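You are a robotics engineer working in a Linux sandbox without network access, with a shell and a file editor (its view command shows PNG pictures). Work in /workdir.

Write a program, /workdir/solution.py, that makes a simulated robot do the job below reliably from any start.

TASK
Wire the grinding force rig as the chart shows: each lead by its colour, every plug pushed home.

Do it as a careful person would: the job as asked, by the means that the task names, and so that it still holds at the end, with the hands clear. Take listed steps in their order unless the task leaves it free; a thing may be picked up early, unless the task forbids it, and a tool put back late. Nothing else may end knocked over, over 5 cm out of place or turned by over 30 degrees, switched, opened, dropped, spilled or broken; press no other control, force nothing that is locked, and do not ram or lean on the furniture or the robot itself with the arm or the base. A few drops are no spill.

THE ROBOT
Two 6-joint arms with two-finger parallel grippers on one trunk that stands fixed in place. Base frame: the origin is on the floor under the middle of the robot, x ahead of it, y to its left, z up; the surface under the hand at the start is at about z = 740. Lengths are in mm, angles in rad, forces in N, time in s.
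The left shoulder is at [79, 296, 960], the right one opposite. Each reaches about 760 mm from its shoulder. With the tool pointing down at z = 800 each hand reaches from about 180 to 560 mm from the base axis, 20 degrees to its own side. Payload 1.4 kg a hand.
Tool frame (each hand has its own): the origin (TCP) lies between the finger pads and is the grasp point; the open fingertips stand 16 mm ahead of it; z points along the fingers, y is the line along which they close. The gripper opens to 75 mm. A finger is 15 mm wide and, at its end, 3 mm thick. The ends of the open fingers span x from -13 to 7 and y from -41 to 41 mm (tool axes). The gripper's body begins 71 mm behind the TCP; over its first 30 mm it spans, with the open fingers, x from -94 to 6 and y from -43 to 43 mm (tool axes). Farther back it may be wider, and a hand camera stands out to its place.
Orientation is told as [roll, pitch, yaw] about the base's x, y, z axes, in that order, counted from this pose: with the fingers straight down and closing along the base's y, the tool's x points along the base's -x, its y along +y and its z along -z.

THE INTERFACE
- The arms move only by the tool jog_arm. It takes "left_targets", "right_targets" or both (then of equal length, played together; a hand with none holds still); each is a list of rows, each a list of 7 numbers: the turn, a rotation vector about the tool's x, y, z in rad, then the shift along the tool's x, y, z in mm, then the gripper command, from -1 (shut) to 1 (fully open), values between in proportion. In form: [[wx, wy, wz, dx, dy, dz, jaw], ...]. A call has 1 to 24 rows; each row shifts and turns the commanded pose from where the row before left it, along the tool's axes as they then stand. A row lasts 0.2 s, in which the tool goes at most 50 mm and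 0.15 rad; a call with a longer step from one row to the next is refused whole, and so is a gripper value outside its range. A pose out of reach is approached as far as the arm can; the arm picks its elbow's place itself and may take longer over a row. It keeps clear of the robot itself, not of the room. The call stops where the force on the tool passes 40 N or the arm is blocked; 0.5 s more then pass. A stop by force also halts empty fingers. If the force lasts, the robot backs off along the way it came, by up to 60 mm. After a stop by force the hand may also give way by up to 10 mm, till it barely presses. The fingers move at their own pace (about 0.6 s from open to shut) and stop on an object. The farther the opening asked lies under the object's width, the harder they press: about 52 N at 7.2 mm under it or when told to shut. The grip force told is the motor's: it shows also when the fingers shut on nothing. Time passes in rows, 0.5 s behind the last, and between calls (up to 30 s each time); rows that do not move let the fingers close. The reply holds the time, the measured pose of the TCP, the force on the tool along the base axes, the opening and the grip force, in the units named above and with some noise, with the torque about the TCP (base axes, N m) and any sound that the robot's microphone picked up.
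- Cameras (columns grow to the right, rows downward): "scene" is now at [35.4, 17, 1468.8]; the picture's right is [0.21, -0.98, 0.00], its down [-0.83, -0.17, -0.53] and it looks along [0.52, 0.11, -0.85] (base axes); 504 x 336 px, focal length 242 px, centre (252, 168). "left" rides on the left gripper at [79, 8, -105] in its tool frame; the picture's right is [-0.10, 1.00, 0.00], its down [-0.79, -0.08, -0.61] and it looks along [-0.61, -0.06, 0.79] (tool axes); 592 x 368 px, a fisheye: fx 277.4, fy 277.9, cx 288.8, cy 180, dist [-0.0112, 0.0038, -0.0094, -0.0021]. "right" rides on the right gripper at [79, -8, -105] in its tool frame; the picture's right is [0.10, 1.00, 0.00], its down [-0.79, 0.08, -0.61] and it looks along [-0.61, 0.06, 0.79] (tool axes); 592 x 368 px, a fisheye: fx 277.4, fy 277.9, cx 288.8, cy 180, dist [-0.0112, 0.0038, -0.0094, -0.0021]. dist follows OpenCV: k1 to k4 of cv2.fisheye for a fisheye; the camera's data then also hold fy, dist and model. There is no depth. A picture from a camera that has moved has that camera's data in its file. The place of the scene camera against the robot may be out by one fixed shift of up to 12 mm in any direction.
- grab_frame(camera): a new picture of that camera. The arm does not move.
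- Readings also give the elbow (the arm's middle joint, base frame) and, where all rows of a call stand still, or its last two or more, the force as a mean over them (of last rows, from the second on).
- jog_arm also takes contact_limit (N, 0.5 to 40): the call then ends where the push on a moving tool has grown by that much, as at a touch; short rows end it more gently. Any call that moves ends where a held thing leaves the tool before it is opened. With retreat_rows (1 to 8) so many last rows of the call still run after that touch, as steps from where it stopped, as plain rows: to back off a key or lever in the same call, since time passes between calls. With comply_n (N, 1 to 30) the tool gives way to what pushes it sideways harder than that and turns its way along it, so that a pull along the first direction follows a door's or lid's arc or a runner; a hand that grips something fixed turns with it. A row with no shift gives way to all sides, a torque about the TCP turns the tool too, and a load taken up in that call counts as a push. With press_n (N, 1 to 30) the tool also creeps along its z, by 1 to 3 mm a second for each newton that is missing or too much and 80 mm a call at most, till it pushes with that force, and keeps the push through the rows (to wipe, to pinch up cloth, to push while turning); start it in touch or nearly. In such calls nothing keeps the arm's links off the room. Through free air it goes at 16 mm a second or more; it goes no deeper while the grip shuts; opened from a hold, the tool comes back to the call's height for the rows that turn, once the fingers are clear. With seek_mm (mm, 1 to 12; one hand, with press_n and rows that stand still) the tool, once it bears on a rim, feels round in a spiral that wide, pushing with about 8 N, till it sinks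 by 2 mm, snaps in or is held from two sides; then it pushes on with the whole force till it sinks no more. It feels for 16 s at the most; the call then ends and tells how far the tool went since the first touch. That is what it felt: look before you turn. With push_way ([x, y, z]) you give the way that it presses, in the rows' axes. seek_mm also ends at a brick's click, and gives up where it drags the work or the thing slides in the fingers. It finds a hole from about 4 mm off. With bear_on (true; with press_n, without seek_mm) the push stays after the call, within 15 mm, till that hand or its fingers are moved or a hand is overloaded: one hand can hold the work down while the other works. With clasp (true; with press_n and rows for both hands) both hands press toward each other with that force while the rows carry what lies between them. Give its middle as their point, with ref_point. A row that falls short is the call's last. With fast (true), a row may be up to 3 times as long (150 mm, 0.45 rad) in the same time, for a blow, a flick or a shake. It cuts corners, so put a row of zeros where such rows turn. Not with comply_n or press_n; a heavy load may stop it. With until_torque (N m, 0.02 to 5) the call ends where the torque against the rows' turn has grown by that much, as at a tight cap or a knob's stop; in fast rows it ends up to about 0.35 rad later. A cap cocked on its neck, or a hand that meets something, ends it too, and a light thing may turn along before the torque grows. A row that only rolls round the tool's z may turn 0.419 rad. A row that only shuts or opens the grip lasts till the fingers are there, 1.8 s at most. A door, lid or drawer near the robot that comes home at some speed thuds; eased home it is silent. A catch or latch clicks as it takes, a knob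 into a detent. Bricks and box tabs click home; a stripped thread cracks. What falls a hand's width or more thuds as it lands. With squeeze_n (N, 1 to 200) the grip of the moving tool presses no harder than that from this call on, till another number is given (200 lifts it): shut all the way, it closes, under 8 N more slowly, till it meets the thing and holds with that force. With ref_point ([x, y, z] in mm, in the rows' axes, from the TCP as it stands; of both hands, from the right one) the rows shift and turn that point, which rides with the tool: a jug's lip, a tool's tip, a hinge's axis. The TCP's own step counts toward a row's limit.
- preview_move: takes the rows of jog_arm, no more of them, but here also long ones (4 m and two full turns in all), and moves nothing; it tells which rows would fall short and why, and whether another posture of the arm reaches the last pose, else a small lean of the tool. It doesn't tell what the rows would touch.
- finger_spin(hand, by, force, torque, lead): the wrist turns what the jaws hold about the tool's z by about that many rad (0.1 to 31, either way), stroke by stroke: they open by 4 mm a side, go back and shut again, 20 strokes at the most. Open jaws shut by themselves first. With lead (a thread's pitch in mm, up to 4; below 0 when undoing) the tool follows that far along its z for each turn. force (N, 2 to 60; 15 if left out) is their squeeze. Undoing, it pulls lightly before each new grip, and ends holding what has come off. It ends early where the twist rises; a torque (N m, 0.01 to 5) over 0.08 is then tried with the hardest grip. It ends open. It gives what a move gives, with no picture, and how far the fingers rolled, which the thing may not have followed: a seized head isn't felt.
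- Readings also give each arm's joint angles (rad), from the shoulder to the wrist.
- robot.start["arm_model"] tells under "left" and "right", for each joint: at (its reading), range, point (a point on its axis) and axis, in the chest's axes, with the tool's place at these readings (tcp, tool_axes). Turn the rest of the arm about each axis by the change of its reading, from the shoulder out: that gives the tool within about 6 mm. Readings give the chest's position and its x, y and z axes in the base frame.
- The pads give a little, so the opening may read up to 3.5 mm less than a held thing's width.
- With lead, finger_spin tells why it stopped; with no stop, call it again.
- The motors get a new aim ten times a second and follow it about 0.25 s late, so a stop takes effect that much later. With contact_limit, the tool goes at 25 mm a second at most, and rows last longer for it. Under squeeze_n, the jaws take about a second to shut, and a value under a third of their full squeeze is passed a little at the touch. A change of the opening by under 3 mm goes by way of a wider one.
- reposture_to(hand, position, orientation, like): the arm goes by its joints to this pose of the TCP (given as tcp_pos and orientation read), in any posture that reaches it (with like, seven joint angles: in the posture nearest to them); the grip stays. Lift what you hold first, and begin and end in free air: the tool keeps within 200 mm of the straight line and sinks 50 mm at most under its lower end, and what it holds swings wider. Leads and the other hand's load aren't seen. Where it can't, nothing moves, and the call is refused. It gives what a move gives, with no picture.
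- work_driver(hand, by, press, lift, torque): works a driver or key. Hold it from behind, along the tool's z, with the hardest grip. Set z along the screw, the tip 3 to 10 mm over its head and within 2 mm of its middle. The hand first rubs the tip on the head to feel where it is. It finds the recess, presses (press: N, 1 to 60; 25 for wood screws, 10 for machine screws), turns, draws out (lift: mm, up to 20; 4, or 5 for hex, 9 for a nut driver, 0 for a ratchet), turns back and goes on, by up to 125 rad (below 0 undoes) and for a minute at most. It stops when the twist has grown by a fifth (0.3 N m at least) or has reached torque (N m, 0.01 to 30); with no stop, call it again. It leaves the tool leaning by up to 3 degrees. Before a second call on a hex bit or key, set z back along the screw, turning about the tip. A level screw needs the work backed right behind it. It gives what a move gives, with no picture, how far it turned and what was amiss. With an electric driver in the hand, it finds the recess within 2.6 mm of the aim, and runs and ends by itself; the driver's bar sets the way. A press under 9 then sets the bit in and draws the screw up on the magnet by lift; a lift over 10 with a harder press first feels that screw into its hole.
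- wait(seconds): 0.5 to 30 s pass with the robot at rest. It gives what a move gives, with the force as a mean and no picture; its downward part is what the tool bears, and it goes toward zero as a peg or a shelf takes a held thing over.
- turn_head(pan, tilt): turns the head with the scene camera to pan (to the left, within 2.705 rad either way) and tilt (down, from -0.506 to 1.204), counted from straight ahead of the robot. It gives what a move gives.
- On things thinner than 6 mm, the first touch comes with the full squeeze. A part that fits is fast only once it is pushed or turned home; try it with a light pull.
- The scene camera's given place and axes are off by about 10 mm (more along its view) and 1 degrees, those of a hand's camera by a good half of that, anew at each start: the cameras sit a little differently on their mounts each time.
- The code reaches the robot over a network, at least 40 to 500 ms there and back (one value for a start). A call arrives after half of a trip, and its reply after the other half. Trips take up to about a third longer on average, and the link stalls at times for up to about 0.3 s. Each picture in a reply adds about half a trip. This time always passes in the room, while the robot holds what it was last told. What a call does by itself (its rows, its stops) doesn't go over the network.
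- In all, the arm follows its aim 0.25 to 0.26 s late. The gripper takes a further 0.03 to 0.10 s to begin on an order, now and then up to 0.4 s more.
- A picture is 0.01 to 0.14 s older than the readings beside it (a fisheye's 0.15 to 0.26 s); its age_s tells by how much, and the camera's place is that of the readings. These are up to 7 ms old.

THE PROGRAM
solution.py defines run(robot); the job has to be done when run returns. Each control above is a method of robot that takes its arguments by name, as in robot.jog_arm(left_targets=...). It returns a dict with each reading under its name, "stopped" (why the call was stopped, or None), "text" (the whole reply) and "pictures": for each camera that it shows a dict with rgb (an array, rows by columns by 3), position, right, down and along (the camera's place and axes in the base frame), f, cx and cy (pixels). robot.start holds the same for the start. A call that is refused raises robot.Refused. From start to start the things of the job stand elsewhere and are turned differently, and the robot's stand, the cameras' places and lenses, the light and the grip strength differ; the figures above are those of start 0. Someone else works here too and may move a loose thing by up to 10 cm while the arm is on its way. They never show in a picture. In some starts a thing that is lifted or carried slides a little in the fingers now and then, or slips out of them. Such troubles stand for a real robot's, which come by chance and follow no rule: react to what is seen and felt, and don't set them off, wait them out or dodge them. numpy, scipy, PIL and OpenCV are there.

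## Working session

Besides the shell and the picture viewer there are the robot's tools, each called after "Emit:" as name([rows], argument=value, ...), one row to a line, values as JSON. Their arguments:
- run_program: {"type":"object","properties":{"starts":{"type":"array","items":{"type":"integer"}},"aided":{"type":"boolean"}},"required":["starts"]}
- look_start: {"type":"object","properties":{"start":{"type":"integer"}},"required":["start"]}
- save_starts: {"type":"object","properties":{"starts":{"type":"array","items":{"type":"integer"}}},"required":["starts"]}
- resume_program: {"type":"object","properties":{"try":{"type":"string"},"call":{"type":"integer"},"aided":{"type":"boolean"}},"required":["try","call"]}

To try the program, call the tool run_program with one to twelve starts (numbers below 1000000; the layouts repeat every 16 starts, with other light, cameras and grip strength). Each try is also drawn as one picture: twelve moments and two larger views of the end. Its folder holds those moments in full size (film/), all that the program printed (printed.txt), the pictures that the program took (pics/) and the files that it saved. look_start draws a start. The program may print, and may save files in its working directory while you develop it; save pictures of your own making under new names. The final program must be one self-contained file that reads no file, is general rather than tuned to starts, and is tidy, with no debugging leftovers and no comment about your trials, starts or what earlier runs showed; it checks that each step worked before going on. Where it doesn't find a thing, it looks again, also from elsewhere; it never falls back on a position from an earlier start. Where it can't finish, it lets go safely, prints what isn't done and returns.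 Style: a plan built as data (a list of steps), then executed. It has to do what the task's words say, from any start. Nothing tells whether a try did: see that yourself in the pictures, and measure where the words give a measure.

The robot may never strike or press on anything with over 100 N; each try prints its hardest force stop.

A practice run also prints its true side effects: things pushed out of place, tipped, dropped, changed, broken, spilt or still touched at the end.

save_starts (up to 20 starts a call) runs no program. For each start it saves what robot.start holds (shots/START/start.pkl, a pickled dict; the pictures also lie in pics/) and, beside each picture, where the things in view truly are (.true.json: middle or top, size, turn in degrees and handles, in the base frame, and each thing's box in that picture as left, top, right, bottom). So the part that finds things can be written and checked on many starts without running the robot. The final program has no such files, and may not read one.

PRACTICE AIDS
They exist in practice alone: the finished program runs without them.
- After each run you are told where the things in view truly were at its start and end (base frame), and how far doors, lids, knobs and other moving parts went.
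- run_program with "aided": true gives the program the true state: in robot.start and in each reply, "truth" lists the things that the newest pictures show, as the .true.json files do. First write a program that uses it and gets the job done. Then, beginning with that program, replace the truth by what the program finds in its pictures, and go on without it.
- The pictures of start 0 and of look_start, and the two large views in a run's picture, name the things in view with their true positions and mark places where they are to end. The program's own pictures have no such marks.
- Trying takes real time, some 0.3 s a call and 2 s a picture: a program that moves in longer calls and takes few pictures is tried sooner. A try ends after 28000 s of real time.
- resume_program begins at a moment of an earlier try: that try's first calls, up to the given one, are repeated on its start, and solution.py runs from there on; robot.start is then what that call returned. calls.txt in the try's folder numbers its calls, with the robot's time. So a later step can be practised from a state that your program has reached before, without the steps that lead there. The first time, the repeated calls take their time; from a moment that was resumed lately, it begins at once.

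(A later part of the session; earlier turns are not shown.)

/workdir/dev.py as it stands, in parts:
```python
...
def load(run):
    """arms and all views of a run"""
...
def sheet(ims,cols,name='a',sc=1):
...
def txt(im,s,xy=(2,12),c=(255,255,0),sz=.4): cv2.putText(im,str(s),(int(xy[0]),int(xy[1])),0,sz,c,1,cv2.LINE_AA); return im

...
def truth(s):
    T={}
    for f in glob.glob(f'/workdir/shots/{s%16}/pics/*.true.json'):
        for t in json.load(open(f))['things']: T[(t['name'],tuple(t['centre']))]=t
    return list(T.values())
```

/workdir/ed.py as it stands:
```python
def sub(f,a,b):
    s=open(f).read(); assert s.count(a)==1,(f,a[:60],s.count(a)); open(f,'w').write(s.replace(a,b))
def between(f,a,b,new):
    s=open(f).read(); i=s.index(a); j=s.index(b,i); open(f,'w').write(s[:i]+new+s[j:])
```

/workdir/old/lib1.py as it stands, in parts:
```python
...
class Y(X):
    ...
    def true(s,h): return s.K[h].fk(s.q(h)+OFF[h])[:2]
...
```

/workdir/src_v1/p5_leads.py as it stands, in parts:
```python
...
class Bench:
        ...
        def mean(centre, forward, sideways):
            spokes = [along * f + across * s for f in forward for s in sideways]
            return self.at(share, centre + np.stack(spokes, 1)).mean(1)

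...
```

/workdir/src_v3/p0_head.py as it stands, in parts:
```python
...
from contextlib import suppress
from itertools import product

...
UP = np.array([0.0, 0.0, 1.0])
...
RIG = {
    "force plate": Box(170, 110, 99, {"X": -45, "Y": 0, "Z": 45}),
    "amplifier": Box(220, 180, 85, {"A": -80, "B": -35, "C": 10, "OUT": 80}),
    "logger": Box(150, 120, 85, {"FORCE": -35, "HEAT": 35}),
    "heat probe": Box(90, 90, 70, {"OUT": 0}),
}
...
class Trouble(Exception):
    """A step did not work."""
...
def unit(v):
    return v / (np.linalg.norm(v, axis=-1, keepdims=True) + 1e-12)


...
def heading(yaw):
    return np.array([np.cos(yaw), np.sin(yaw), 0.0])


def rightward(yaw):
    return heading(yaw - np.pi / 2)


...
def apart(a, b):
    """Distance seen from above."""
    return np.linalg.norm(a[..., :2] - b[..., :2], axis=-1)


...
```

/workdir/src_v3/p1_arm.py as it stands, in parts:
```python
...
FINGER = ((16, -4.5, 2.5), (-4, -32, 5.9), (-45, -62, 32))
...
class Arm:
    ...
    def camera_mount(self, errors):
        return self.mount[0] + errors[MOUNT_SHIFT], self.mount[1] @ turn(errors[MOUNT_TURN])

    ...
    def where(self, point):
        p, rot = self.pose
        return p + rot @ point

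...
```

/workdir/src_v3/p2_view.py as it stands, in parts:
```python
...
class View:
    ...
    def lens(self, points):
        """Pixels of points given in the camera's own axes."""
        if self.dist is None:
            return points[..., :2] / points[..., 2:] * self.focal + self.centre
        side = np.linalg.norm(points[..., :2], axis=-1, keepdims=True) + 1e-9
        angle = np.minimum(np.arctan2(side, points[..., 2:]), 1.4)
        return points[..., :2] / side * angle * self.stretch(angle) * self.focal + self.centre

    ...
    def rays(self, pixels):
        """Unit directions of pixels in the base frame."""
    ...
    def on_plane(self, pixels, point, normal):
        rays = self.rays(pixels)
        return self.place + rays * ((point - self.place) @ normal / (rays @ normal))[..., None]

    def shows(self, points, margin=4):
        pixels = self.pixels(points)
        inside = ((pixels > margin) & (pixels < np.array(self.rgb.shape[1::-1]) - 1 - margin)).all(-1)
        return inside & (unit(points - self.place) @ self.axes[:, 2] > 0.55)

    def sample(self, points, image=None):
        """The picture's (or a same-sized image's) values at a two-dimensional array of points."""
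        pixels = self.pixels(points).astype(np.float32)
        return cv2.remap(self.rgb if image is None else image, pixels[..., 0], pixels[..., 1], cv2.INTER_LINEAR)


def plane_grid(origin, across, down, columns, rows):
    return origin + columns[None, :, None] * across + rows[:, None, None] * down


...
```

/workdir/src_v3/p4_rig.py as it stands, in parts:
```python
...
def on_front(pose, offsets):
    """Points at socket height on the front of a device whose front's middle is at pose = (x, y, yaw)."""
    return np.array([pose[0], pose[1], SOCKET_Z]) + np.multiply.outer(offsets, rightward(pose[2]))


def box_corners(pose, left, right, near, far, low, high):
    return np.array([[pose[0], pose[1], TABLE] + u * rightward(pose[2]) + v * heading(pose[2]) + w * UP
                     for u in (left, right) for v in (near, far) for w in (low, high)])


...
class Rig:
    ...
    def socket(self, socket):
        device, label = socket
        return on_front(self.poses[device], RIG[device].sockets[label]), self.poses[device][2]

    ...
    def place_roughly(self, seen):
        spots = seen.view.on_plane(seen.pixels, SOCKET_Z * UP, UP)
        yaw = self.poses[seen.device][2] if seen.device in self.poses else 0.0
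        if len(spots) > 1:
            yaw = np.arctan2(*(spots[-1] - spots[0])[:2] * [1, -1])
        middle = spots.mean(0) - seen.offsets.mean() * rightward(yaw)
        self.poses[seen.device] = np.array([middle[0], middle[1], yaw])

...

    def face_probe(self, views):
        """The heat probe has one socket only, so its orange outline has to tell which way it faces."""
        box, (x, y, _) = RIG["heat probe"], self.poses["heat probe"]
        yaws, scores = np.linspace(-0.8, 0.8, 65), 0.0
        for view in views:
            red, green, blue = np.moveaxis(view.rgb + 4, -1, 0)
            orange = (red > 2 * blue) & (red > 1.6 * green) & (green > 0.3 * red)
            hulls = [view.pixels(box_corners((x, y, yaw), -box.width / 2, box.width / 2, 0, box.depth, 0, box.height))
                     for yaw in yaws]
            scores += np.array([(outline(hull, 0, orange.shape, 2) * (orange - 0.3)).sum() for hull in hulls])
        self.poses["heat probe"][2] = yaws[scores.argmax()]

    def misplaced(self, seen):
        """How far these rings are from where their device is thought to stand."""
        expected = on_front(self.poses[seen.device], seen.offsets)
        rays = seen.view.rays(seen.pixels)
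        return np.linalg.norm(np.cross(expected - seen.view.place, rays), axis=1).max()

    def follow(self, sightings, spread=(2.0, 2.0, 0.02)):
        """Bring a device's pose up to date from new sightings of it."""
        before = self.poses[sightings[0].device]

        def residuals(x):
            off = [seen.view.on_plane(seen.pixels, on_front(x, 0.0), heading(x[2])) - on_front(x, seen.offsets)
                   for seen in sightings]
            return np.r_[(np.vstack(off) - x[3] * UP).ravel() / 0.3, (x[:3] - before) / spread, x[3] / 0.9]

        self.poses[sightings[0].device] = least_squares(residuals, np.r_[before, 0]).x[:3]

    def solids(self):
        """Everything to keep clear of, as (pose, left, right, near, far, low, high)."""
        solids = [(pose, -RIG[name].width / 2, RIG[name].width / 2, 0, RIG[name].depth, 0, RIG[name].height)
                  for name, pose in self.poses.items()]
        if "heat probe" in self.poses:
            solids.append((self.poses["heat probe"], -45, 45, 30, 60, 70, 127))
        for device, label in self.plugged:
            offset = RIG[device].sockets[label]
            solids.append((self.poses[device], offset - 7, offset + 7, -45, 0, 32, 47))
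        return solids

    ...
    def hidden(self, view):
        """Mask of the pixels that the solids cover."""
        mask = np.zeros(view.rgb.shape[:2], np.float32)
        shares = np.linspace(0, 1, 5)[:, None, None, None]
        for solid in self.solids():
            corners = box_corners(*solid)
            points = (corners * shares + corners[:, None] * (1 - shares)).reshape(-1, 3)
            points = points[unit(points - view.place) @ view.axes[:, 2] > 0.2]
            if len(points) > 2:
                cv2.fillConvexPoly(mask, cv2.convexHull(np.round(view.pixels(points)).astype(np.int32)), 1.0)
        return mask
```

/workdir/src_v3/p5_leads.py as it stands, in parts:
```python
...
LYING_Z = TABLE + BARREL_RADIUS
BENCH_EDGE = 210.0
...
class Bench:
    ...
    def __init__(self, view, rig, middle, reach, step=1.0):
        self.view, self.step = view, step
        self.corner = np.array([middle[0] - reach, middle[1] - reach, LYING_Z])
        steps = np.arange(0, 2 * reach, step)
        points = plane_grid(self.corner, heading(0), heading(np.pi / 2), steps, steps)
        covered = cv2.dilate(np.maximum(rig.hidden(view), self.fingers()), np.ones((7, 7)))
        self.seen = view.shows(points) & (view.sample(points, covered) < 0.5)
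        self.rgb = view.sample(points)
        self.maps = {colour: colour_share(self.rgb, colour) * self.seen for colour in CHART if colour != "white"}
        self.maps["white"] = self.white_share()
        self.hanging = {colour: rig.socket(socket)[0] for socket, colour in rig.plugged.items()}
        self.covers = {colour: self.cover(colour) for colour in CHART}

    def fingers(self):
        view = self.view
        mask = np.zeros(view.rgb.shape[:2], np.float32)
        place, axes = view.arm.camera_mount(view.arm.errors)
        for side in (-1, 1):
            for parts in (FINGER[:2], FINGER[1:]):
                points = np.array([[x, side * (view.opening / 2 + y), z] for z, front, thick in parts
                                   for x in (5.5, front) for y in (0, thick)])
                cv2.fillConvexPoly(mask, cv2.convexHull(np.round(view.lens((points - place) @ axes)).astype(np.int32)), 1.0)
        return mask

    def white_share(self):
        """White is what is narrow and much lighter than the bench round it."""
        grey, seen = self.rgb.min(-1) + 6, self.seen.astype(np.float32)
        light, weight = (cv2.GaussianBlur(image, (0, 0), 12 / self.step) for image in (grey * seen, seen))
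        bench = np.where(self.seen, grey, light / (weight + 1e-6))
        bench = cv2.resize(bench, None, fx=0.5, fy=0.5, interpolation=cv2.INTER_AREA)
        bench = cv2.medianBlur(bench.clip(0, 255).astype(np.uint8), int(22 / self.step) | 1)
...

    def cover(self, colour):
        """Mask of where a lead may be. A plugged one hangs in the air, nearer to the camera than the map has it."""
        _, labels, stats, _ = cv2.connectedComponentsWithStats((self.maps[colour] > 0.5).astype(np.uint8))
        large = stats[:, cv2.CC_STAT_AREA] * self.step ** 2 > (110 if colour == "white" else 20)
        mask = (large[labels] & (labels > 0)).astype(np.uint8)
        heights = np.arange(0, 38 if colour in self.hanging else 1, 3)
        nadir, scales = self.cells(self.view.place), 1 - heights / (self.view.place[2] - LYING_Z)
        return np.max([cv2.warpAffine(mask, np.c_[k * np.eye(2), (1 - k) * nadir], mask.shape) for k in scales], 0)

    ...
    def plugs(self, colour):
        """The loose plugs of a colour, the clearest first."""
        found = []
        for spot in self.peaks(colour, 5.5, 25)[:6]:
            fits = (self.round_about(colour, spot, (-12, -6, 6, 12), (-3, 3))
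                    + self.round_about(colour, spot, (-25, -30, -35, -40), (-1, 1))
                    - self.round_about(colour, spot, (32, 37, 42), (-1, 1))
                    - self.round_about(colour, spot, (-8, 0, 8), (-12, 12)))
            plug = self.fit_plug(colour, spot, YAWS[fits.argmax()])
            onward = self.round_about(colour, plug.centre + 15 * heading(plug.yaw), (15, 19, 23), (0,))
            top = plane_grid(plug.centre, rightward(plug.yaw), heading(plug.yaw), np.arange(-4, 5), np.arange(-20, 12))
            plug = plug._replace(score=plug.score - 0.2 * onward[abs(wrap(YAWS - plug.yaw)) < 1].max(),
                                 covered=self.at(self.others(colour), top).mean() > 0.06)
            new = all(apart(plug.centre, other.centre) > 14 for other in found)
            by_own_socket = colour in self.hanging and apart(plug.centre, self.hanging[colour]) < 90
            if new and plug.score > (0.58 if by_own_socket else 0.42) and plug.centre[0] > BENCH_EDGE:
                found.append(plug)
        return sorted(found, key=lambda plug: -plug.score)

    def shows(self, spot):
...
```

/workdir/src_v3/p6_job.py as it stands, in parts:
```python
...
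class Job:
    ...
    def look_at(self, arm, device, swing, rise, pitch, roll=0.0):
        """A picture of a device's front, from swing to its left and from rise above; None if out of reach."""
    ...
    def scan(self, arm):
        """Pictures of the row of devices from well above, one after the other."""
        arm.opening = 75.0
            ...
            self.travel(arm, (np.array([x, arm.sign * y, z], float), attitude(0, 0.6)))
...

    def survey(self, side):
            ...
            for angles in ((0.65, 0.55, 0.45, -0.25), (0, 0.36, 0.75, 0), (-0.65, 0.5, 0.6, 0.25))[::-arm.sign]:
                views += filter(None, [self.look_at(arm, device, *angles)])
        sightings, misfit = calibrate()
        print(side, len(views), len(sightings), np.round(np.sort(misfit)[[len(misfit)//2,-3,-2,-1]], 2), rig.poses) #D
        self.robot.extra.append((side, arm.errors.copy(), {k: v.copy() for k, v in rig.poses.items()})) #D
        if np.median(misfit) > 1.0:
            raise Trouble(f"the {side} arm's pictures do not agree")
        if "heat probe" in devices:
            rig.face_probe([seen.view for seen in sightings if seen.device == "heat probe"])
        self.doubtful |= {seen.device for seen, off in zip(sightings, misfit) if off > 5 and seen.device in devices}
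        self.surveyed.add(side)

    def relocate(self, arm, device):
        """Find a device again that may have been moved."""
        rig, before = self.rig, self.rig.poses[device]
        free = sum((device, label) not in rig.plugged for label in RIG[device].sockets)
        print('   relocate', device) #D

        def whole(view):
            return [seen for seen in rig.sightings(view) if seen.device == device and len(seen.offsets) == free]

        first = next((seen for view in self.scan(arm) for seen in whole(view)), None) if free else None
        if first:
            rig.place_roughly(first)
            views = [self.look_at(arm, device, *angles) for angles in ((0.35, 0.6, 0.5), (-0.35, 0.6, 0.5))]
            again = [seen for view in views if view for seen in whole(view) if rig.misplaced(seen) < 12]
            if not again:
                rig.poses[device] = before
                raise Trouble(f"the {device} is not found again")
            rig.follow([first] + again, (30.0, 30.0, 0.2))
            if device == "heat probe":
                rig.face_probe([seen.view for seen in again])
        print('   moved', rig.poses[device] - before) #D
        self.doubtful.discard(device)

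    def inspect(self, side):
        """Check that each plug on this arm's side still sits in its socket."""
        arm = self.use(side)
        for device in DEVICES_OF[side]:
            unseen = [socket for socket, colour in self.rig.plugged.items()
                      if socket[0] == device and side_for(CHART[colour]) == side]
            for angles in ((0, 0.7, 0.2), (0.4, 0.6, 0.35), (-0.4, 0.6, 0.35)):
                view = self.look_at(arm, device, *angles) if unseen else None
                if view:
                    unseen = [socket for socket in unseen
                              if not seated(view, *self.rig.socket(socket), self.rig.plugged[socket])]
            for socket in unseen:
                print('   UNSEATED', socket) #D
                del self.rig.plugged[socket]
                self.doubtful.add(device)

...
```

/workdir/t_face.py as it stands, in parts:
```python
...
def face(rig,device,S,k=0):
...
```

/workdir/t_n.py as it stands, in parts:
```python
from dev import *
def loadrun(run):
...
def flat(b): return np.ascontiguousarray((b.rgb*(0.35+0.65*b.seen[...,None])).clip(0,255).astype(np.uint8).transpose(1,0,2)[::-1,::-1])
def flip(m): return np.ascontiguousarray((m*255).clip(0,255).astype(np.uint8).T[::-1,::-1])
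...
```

View /workdir/v/a.png

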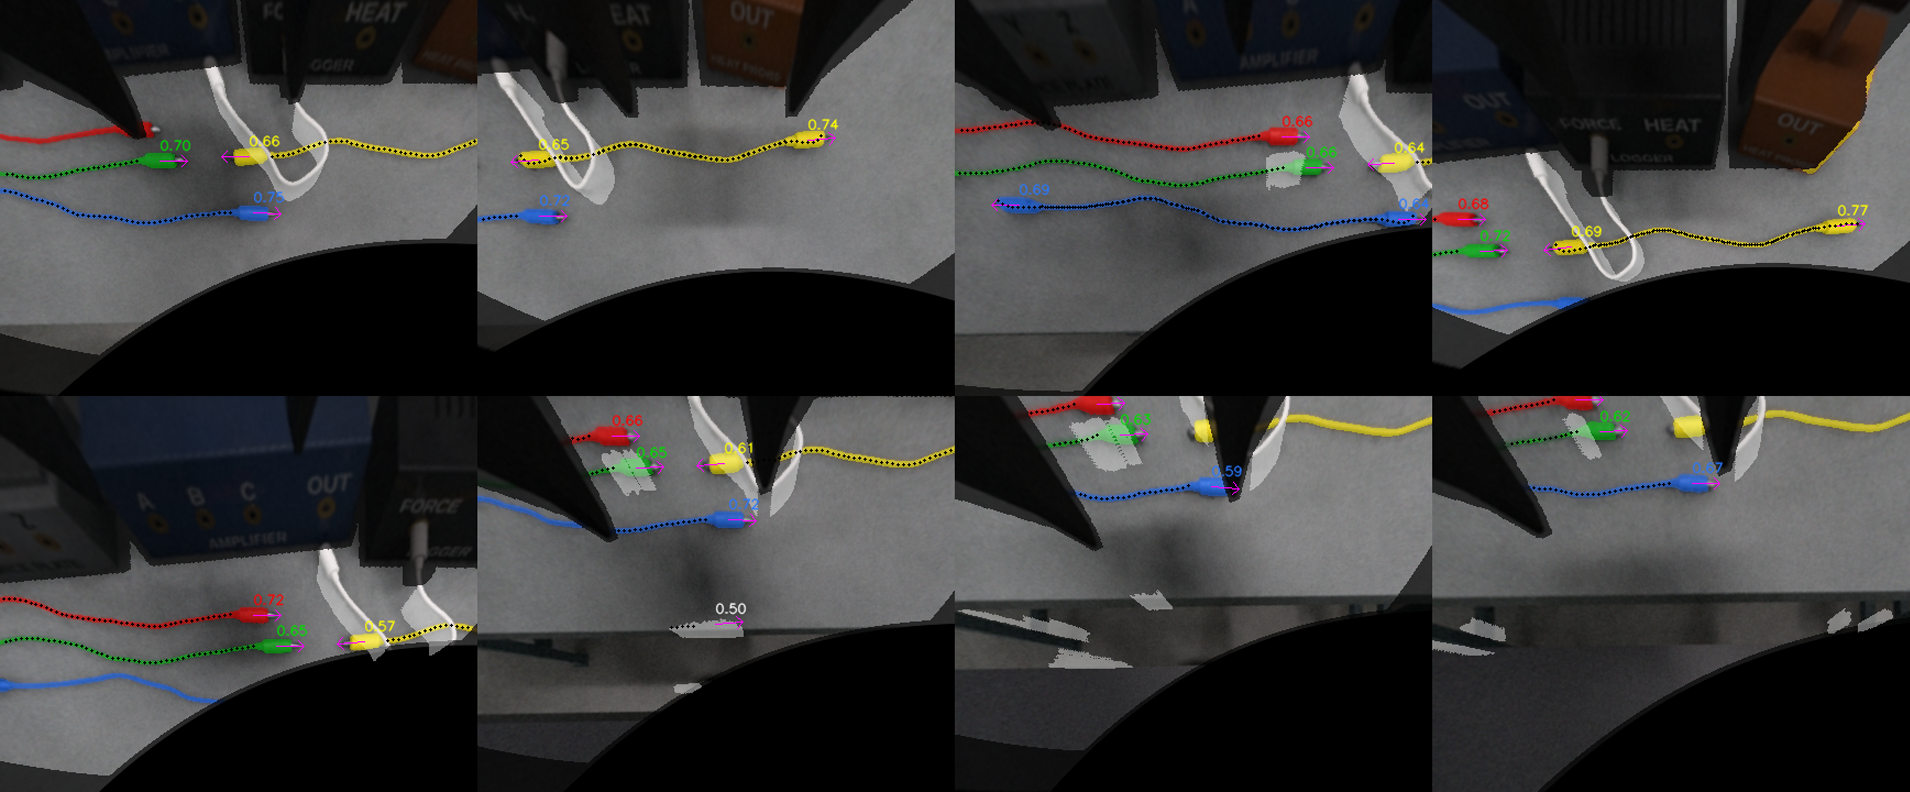

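```bash
cd /workdir && cat dev.py; python3 - <<'E'
import json,glob
for s in range(16):
    f=sorted(glob.glob(f'shots/{s}/pics/*scene*.true.json'))[0]
    t=json.load(open(f))
    if s==0: print(json.dumps(t)[:1800])
E
```

```text
import sys,glob,json,pickle,os,re,time
sys.path.insert(0,'/workdir')
os.environ['OMP_NUM_THREADS']='1';os.environ['OPENBLAS_NUM_THREADS']='1'
import numpy as np,cv2
np.set_printoptions(precision=2,suppress=True,linewidth=200)
for _f in sorted(glob.glob('/workdir/src/p*.py')): exec(compile(open(_f).read(),_f,'exec'))
def loadpic(f):
    p=json.load(open(f[:-4]+'.json')); p['rgb']=cv2.imread(f)[:,:,::-1].copy()
    for k in('position','right','down','along'): p[k]=np.array(p[k])
    return p
class Fake: pass
def load(run):
    """arms and all views of a run"""
    d=f'/workdir/runs/{run}'
    log,st=pickle.load(open(d+'/log.pkl','rb'))
    st=dict(st); st['pictures']={c:loadpic(f'{d}/pics/000_{c}.png') for c in('left','right','scene')}
    rb=Fake(); rb.start=st; arms={s:Arm(rb,s) for s in('left','right')}
    fs=[f for f in sorted(glob.glob(d+'/pics/*.png'),key=lambda f:int(os.path.basename(f).split('_')[0])) if not os.path.basename(f).startswith('000_')]
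    views=[]
    for f,l in zip(fs,log):
        p=loadpic(f); c=l[0]
        if c=='scene': v=View(p)
        else:
            a=arms[c]; rot=camera_axes(p)@a.mount[1].T
            a.pass_through(a.chain.inverse(p['position']-rot@a.mount[0],rot,a.chain.home)[0]); v=View(p,a,a.q,a.slack)
        v.tag=l[2]; v.truth=l[1]; v.file=f; v.cam=c; views.append(v)
    return arms,views
def sheet(ims,cols,name='a',sc=1):
    H=max(i.shape[0] for i in ims);W=max(i.shape[1] for i in ims);o=[]
    for i in ims:
        i=np.clip(i,0,255).astype(np.uint8)
        if i.ndim==2: i=np.dstack([i]*3)
        t=np.zeros((H,W,3),np.uint8); t[:i.shape[0],:i.shape[1]]=i; o.append(t)
    while len(o)%cols: o.append(o[0]*0)
    m=np.vstack([np.hstack(o[i:i+cols]) for i in range(0,len(o),cols)])
    if sc!=1: m=cv2.resize(m,None,fx=sc,fy=sc,interpolation=cv2.INTER_AREA if sc<1 else cv2.INTER_CUBIC)
    cv2.imwrite(f'/workdir/v/{name}.png',m[:,:,::-1])
def up(v): return np.ascontiguousarray((v.rgb[::-1,::-1] if v.arm else v.rgb).clip(0,255)).astype(np.uint8)
def txt(im,s,xy=(2,12),c=(255,255,0),sz=.4): cv2.putText(im,str(s),(int(xy[0]),int(xy[1])),0,sz,c,1,cv2.LINE_AA); return im

def recal(run):
    """arms calibrated offline from the survey views of a run"""
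    arms,V=load(run); ex=[e for e in pickle.load(open(f'/workdir/runs/{run}/extra.pkl','rb')) if e[0] in arms]; rig=Rig(); rig.poses={k:v.copy() for k,v in ex[-1][2].items()}
    for side,_,P in ex:
        a=arms[side]; vs=[v for v in V if v.cam==side and 'look_from' in v.tag]
        for _ in range(2):
            S=[x for v in vs for x in rig.sightings(v) if x.device in rig.poses]
            m=rig.calibrate(a,S,find_fingertips(vs),sorted({x.device for x in S}))
    for v in V: v.update()
    return arms,V,rig
def truth(s):
    T={}
    for f in glob.glob(f'/workdir/shots/{s%16}/pics/*.true.json'):
        for t in json.load(open(f))['things']: T[(t['name'],tuple(t['centre']))]=t
    return list(T.values())
{"time_s": 0.0, "things": [{"name": "red lead", "centre": [459.0, 341.0, 742.0], "corners": [[459.0, 523.0, 746.0], [459.0, 159.0, 746.0], [459.0, 159.0, 746.0], [459.0, 523.0, 746.0]], "top_z": 746.0, "box": [139, 149, 235, 167]}, {"name": "red plug", "centre": [459.0, 546.0, 746.0], "size": [14.0, 14.0, 50.0], "yaw": 0.0, "tilt": 90, "foot_top_z": [737.0, 756.0], "box": [127, 146, 140, 151]}, {"name": "red plug", "centre": [459.0, 136.0, 746.0], "size": [14.0, 14.0, 50.0], "yaw": 0.0, "tilt": 90, "foot_top_z": [737.0, 756.0], "box": [235, 165, 249, 170]}, {"name": "green lead", "centre": [328.0, 187.0, 742.0], "corners": [[309.0, 367.0, 746.0], [309.0, 367.0, 746.0], [342.0, 6.0, 746.0], [342.0, 6.0, 746.0]], "top_z": 746.0, "box": [163, 191, 273, 207]}, {"name": "green plug", "centre": [307.0, 390.0, 746.0], "size": [14.0, 14.0, 50.0], "yaw": 4.0, "tilt": 90, "foot_top_z": [737.0, 756.0], "box": [149, 190, 163, 195]}, {"name": "green plug", "centre": [345.0, -16.0, 746.0], "size": [14.0, 14.0, 50.0], "yaw": 6.0, "tilt": 90, "foot_top_z": [737.0, 756.0], "box": [273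, 203, 289, 209]}, {"name": "blue lead", "centre": [339.0, 290.0, 744.0], "corners": [[382.0, 459.0, 746.0], [302.0, 122.0, 746.0], [302.0, 122.0, 746.0], [382.0, 459.0, 746.0]], "top_z": 746.0, "box": [147, 169, 235, 211]}, {"name": "blue plug", "centre": [382.0, 482.0, 746.0], "size": [14.0, 14.0, 50.0], "yaw": 0.0, "tilt": 90, "foot_top_z": [737.0, 756.0], "box": [134, 166, 147, 171]}, {"name": "blue plug", "centre": [305.0, 99.0, 746.0], "size": [14.0, 14.0, 50.0], "yaw": 6.0, "tilt": 90, "foot_top_z": [737.0, 756.0], "box": [234, 208, 250, 213]}, {"name": "white lead", "centre": [439.0, -79.0, 750.0], "corners": [[425.0, 42.0, 747.0], [425.0, 42.0, 747.0], [452.0, -201.0, 747.0], [452.0, -201.0, 747.0]
```

```bash
cd /workdir && cat > t_w.py <<'E'
from t_n import *
class B2(Bench):
    def white_share(self):
        grey = self.rgb.min(-1) + 6
        plain = self.seen & (grey > 0.6 * self.rgb.max(-1))
        light, weight = (cv2.GaussianBlur(image, (0, 0), 12 / self.step) for image in (grey * plain, plain.astype(np.float32)))
        bench = np.where(plain, grey, light / (weight + 1e-6))
        bench = cv2.resize(bench, None, fx=0.5, fy=0.5, interpolation=cv2.INTER_AREA).clip(0, 255).astype(np.uint8)
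        disc = cv2.getStructuringElement(cv2.MORPH_ELLIPSE, (int(13 / self.step) | 1,) * 2)
        bench = np.maximum(cv2.medianBlur(bench, int(22 / self.step) | 1), cv2.morphologyEx(bench, cv2.MORPH_OPEN, disc))
        excess = (grey / np.maximum(cv2.resize(bench, grey.shape[::-1]), 25) - 1) * plain
        top = cv2.dilate(cv2.GaussianBlur(excess, (0, 0), 1.0 / self.step), np.ones((int(7 / self.step) | 1,) * 2))
        return np.clip((excess / np.maximum(top, 0.4) - 0.25) / 0.5, 0, 1)
if __name__=='__main__':
    R=[]; rng=np.random.default_rng(int(sys.argv[1]))
    for run in sorted(glob.glob('runs/028_*'))[:12]:
        arms,V,at=loadrun(run[5:]); ks=[k for k,v in enumerate(V) if v.tag.startswith('look_down')][:40:2]
        for k in ks:
            v=V[k]; c=v.on_plane(np.array([289.,90]),LYING_Z*UP,UP)
            a,b=(B(v,at(k),c,260,1.2) for B in(Bench,B2))
            xs=(a.corner[0]+1.2*np.arange(a.seen.shape[0]))[None]>215
            ma,mb=((x.maps['white']>.5)&xs for x in(a,b))
            R.append((int((ma&~mb).sum()),int((mb&~ma).sum()),run[-2:],k,flat(a),flip(ma),flip(mb),[round(float(p.score),2) for p in a.plugs('white')],[round(float(p.score),2) for p in b.plugs('white')]))
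    pickle.dump(R,open('/tmp/w.pkl','wb'))
    for r in R:
        if len(r[7])!=len(r[8]) or r[7] and abs(np.array(r[7])-r[8]).max()>.06: print(r[:4],r[7:])
    R.sort(key=lambda r:-r[0]); ims=[]
    for r in R[:24:2]:
        im=r[4].copy(); im[(r[5]>0)&(r[6]==0)]=(255,0,255); im[(r[5]>0)&(r[6]>0)]=(0,255,255); im[(r[5]==0)&(r[6]>0)]=(255,128,0); ims.append(txt(im,r[:4])[:380])
    sheet(ims,4,sc=1.1)
E
time python3 t_w.py 0
```

```text
(49, 4, '16', 8) ([0.67], [0.61])
(499, 0, '17', 8) ([0.81, 0.51], [0.81])
(300, 0, '18', 92) ([0.42], [])
(327, 0, '23', 8) ([0.46], [])
(325, 1, '23', 42) ([0.46], [])
(304, 0, '26', 23) ([0.81, 0.75, 0.6], [0.81, 0.6])
(549, 4, '27', 8) ([0.8, 0.55], [0.8, 0.66])
(443, 1, '27', 61) ([0.72, 0.54, 0.53], [0.72, 0.48])
(237, 0, '27', 64) ([0.53], [])
(491, 7, '27', 91) ([0.57], [0.66])
(497, 9, '28', 10) ([0.48], [])
(161, 1, '28', 32) ([0.74, 0.51], [0.74, 0.43])
(555, 14, '28', 35) ([0.47], [])
(745, 17, '28', 38) ([0.7], [0.7, 0.44])
(938, 16, '28', 57) ([0.6, 0.51], [0.59])
(854, 11, '28', 64) ([0.73, 0.44], [0.73])
(693, 2, '28', 74) ([0.51], [])
(680, 4, '28', 81) ([0.56], [])
(565, 0, '28', 84) ([0.44], [])
real	1m23.066s
user	1m22.527s
sys	0m3.464s
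```

View /workdir/v/a.png

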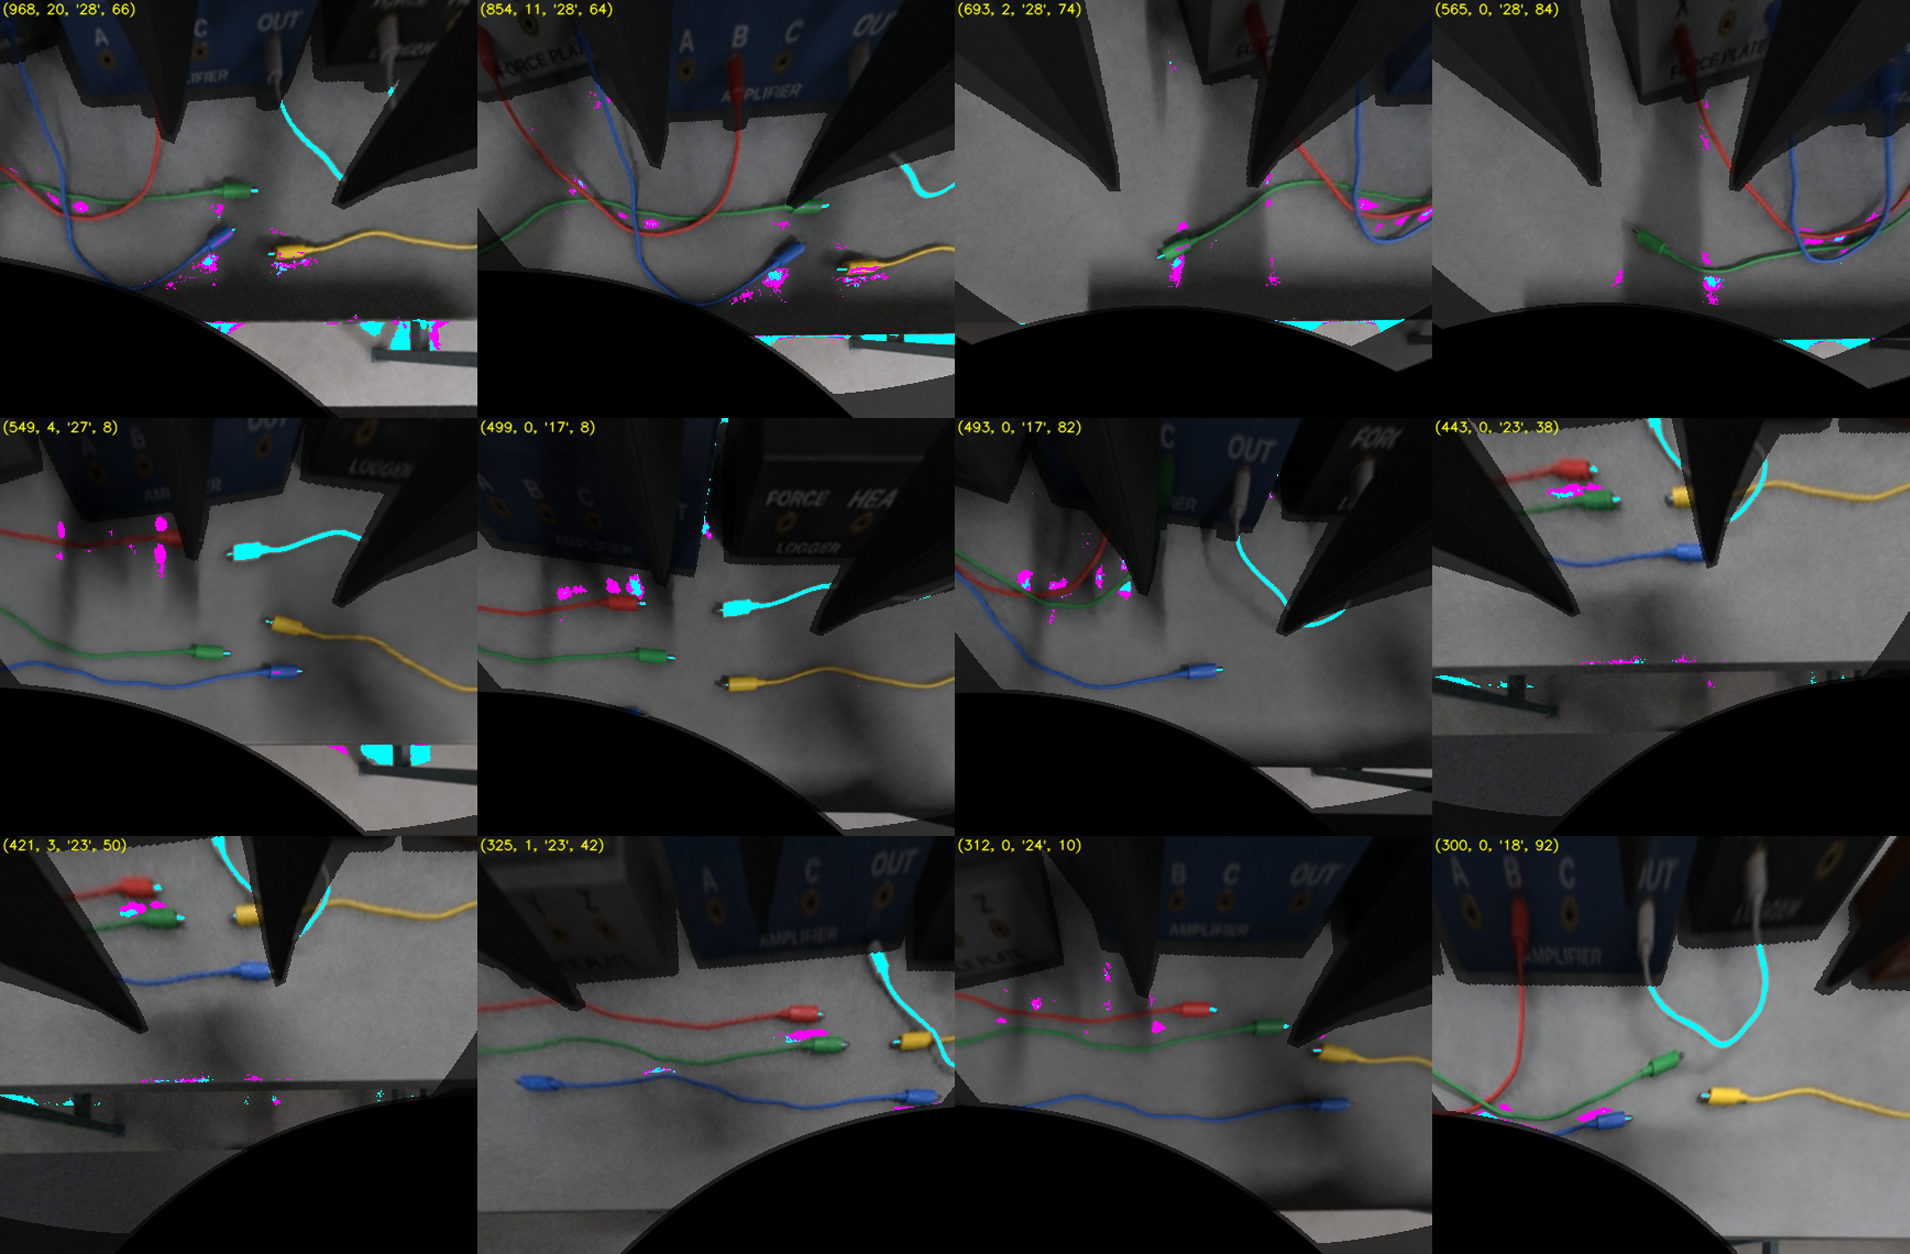

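```bash
cd /workdir && cat > t_e.py <<'E'
from t_n import *
for run in sorted(glob.glob('runs/028_*'))[:12]:
    arms,V,at=loadrun(run[5:]); ks=[k for k,v in enumerate(V) if v.tag.startswith('look_down')][:30]; o=[]
    for k in ks:
        v=V[k]; xs=np.arange(150,300.); pts=plane_grid(np.array([0,v.place[1],740.]),heading(0),rightward(0),xs,np.arange(-200,200.,4))
        ok=v.shows(pts); g=np.log(v.sample(pts).mean(-1)+15); d=np.abs(g[:,4:]-g[:,:-4]); ok=ok[:,4:]&ok[:,:-4]
        sc=np.array([np.median(d[ok[:,i],i]) if ok[:,i].sum()>30 else 0 for i in range(d.shape[1])])
        if sc.max()>.12: o.append(int(xs[sc.argmax()]+2))
    T=truth(int(run[-2:]))
    print(run[-2:],o,'min plug x',min(t['centre'][0] for t in T if 'plug' in t['name']))
print([ min(t['centre'][0] for t in truth(s) if 'plug' in t['name']) for s in range(16)])
E
python3 t_e.py
```

```text
16 [239, 240, 249] min plug x 305.0
17 [] min plug x 285.0
18 [245, 244, 244, 245, 245, 245] min plug x 326.0
19 [193, 194, 193, 194, 189, 191] min plug x 241.0
21 [247, 244, 244, 244, 246, 247, 246, 247] min plug x 296.0
22 [258] min plug x 244.0
23 [241, 243, 244, 245, 243, 244] min plug x 363.0
24 [211, 209, 207] min plug x 308.0
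25 [293, 197] min plug x 263.0
26 [242, 244, 242, 245, 246, 246, 246, 246, 247, 242, 244, 241, 243, 243] min plug x 262.0
27 [243, 242, 247, 243, 243, 243, 243, 244, 244] min plug x 296.0
28 [250, 283, 246, 247, 291, 288, 290, 250, 289, 291, 250, 248, 250, 248, 296, 245, 243] min plug x 321.0
[305.0, 285.0, 326.0, 241.0, 315.0, 296.0, 244.0, 363.0, 308.0, 263.0, 262.0, 296.0, 321.0, 231.0, 380.0, 254.0]
```

```bash
cd /workdir && cat > /tmp/e1.py <<'E'
import sys; sys.path.insert(0,'/workdir')
from ed import *
# fingers mask -> View
between('src/p5_leads.py','    def fingers(self):','    def white_share(self):','')
sub('src/p5_leads.py','rig.hidden(view), self.fingers())','rig.hidden(view), view.fingers())')
sub('src/p2_view.py','''

def plane_grid(''','''
    def fingers(self):
        """Mask of the pixels that the hand's own fingers cover."""
        mask = np.zeros(self.rgb.shape[:2], np.float32)
        place, axes = self.arm.camera_mount(self.arm.errors)
        for side, sections in product((-1, 1), (FINGER[:2], FINGER[1:])):
            points = np.array([[x, side * (self.opening / 2 + y), z] for z, front, thick in sections
                               for x in (5.5, front) for y in (0, thick)])
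            fill_hull(mask, self.lens((points - place) @ axes))
        return mask


def fill_hull(mask, pixels):
    cv2.fillConvexPoly(mask, cv2.convexHull(np.round(pixels).astype(np.int32)), 1.0)


def plane_grid(''')
sub('src/p4_rig.py','cv2.fillConvexPoly(mask, cv2.convexHull(np.round(view.pixels(points)).astype(np.int32)), 1.0)','fill_hull(mask, view.pixels(points))')
# white
between('src/p5_leads.py','    def white_share(self):','    def cover(self, colour):','''    def white_share(self):
        """White is what is narrow and much lighter than the bench on both sides of it."""
        grey = self.rgb.min(-1) + 6
        plain = (self.seen & (grey > 0.6 * self.rgb.max(-1))).astype(np.float32)
        light, weight = (cv2.GaussianBlur(image, (0, 0), 12 / self.step) for image in (grey * plain, plain))
        bench = np.where(plain > 0, grey, light / (weight + 1e-6))
        bench = cv2.resize(bench, None, fx=0.5, fy=0.5, interpolation=cv2.INTER_AREA).clip(0, 255).astype(np.uint8)
        disc = cv2.getStructuringElement(cv2.MORPH_ELLIPSE, (int(13 / self.step) | 1,) * 2)
        bench = np.maximum(cv2.medianBlur(bench, int(22 / self.step) | 1), cv2.morphologyEx(bench, cv2.MORPH_OPEN, disc))
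        excess = (grey / np.maximum(cv2.resize(bench, grey.shape[::-1]), 25) - 1) * plain
        top = cv2.dilate(cv2.GaussianBlur(excess, (0, 0), 1.0 / self.step), np.ones((int(7 / self.step) | 1,) * 2))
        return np.clip((excess / np.maximum(top, 0.4) - 0.25) / 0.5, 0, 1)

''')
sub('src/p5_leads.py','''        self.hanging = {colour: rig.socket(socket)[0] for socket, colour in rig.plugged.items()}''','''        self.hanging = {colour: rig.socket(socket) for socket, colour in rig.plugged.items()}''')
sub('src/p5_leads.py','''            by_own_socket = colour in self.hanging and apart(plug.centre, self.hanging[colour]) < 90
            if new and plug.score > (0.58 if by_own_socket else 0.42) and plug.centre[0] > BENCH_EDGE:
                found.append(plug)
        return sorted(found, key=lambda plug: -plug.score)
''','''            if new and plug.score > (0.58 if self.behind_own_end(colour, plug) else 0.42) and plug.centre[0] > BENCH_EDGE:
                found.append(plug)
        return sorted(found, key=lambda plug: -plug.score)

    def behind_own_end(self, colour, plug):
        """Whether the lead's plugged end, which looks thick from near by, stands in the line of sight."""
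        if colour not in self.hanging:
            return False
        point, yaw = self.hanging[colour]
        end = point - np.arange(0, 81, 10)[:, None] * heading(yaw) - self.view.place
        return np.linalg.norm(np.cross(end, unit(plug.centre - self.view.place)), axis=1).min() < 25
''')
# follow / face
between('src/p4_rig.py','    def face_probe(self, views):','    def misplaced(self, seen):','''    def face(self, sightings):
        """Turn a device about its one free socket till its front looks the same in all these sightings of it."""
        device, offset = sightings[0].device, sightings[0].offsets[0]
        box, ring = RIG[device], on_front(self.poses[device], offset)
        across, up = np.arange(4 - box.width / 2, box.width / 2 - 4) - offset, np.arange(-36, 26)
        images = [(np.log(seen.view.rgb.mean(-1) + 15), cv2.dilate(seen.view.fingers(), np.ones((9, 9))))
                  for seen in sightings]

        def likeness(yaw):
            fronts = []
            for (view, _, _, pixels), (grey, fingers) in zip(sightings, images):
                points = plane_grid(view.on_plane(pixels[0], ring, heading(yaw)), rightward(yaw), UP, across, up)
                front = view.sample(points, grey)
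                detail = np.clip(cv2.GaussianBlur(front, (0, 0), 1) - cv2.GaussianBlur(front, (0, 0), 3), -0.15, 0.15)
                fronts.append(unit((detail * (view.shows(points) & (view.sample(points, fingers) < 0.5))).ravel()))
            return sum(a @ b for a, b in combinations(fronts, 2))

        yaw = max(np.linspace(-0.9, 0.9, 73), key=likeness)
        self.poses[device] = np.r_[(ring - offset * rightward(yaw))[:2], yaw]

''')
between('src/p4_rig.py','    def misplaced(self, seen):','    def solids(self):','''    def misplaced(self, seen):
        """How far these rings are from where their device is thought to stand."""
        return np.linalg.norm(off_sight(seen, self.poses[seen.device]), axis=1).max()

    def follow(self, sightings, spread=(2.0, 2.0, 0.02)):
        """Bring a device's pose up to date from new sightings of it."""
        before = self.poses[sightings[0].device]

        def residuals(x):
            off = np.vstack([off_sight(seen, x[:3], x[3]) for seen in sightings])
            return np.r_[off.ravel() / 0.3, (x[:3] - before) / spread, x[3] / 0.9]

        self.poses[sightings[0].device] = least_squares(residuals, np.r_[before, 0]).x[:3]

''')
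sub('src/p4_rig.py','''def box_corners(''','''def off_sight(seen, pose, higher=0.0):
    """How far the sockets of a device in this pose lie off the lines along which they were seen."""
    return np.cross(on_front(pose, seen.offsets) + higher * UP - seen.view.place, seen.view.rays(seen.pixels))


def box_corners(''')
sub('src/p0_head.py','from itertools import product','from itertools import combinations, product')
sub('src/p6_job.py','''            rig.face_probe([seen.view for seen in sightings if seen.device == "heat probe"])
''','''            probe = [seen for seen in sightings if seen.device == "heat probe"]
            rig.face(sorted(probe, key=lambda seen: apart(seen.view.place, rig.poses["heat probe"]))[:4])
''')
between('src/p6_job.py','    def relocate(self, arm, device):','    def inspect(self, side):','''    def relocate(self, arm, device):
        """Find a device again that may have been moved: from near by, else from above first."""
        rig, before = self.rig, self.rig.poses[device]
        free = sum((device, label) not in rig.plugged for label in RIG[device].sockets)
        print('   relocate', device) #D

        def whole(views):
            return (seen for view in views if view for seen in rig.sightings(view)
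                    if seen.device == device and len(seen.offsets) == free)

        def close_looks():
            return list(whole(self.look_at(arm, device, swing, 0.55, 0.55) for swing in (0.45, 0, -0.45)))

        if free:
            sightings = close_looks()
            first = next(whole(self.scan(arm)), None) if len(sightings) < 2 else None
            if first:
                rig.place_roughly(first)
                sightings = close_looks()
            if len(sightings) > 1:
                rig.follow(sightings, (30.0, 30.0, 0.2))
            if len(sightings) < 2 or max(map(rig.misplaced, sightings)) > 6:
                rig.poses[device] = before
                raise Trouble(f"the {device} is not found again")
            if free == 1:
                rig.face(sightings)
        print('   moved', rig.poses[device] - before) #D
        self.doubtful.discard(device)

''')
E
python3 /tmp/e1.py && cat > t_f2.py <<'E'
from t_n import *
for run in sorted(glob.glob('runs/028_*'))[:12]:
    arms,V,at=loadrun(run[5:]); rig=at(0); o=[]
    ex=pickle.load(open(run+'/extra.pkl','rb')); aim={e[2][0]:e[5] for e in ex[::-1] if e[0]=='aim'}
    vs=[v for v in V if v.cam=='right' and v.tag.endswith('/survey') or v.cam=='right' and v.tag.startswith('scan')]
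    S=[s for v in vs[:12] for s in rig.sightings(v) if s.device=='heat probe']
    old=rig.poses['heat probe'].copy(); t=time.time()
    rig.face(sorted(S,key=lambda s:apart(s.view.place,old))[:4])
    tr=[t for t in truth(int(run[-2:])) if 'probe' in t['name']]
    print(run[-2:],len(S),old,rig.poses['heat probe'],[(t['name'],round(np.radians(t['yaw']),2)) for t in tr if 'yaw' in t][:1],round(time.time()-t,2))
E
python3 t_f2.py;  python3 t_o.py 028_start23 31,32,33,34,35,36,37,38
```

```text
16 7 [ 504.15 -247.18   -0.  ] [ 504.15 -247.18   -0.22] [] 0.49
17 8 [ 513.8  -241.61    0.  ] [ 513.8  -241.61   -0.2 ] [] 0.49
18 6 [ 532.58 -447.51   -0.  ] [ 532.58 -447.51    0.2 ] [] 0.48
19 8 [ 457.07 -275.02    0.  ] [ 457.07 -275.02   -0.3 ] [] 0.51
21 8 [ 549.8  -400.63    0.  ] [ 549.8  -400.63   -0.1 ] [] 0.51
22 8 [ 443.89 -398.1     0.  ] [ 443.89 -398.1     0.08] [] 0.49
23 9 [ 514.83 -318.46   -0.  ] [ 514.83 -318.46   -0.28] [] 0.47
24 6 [ 514.64 -403.16    0.  ] [ 514.64 -403.16    0.1 ] [] 0.49
25 7 [ 480.78 -306.03    0.  ] [ 480.78 -306.03   -0.17] [] 0.49
26 8 [ 562.83 -288.45    0.  ] [ 562.83 -288.45    0.05] [] 0.5
27 8 [ 552.26 -297.28   -0.  ] [ 552.26 -297.28   -0.12] [] 0.48
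28 8 [ 541.19 -382.09   -0.  ] [ 541.19 -382.09   -0.4 ] [] 0.48
0.3567237854003906
```

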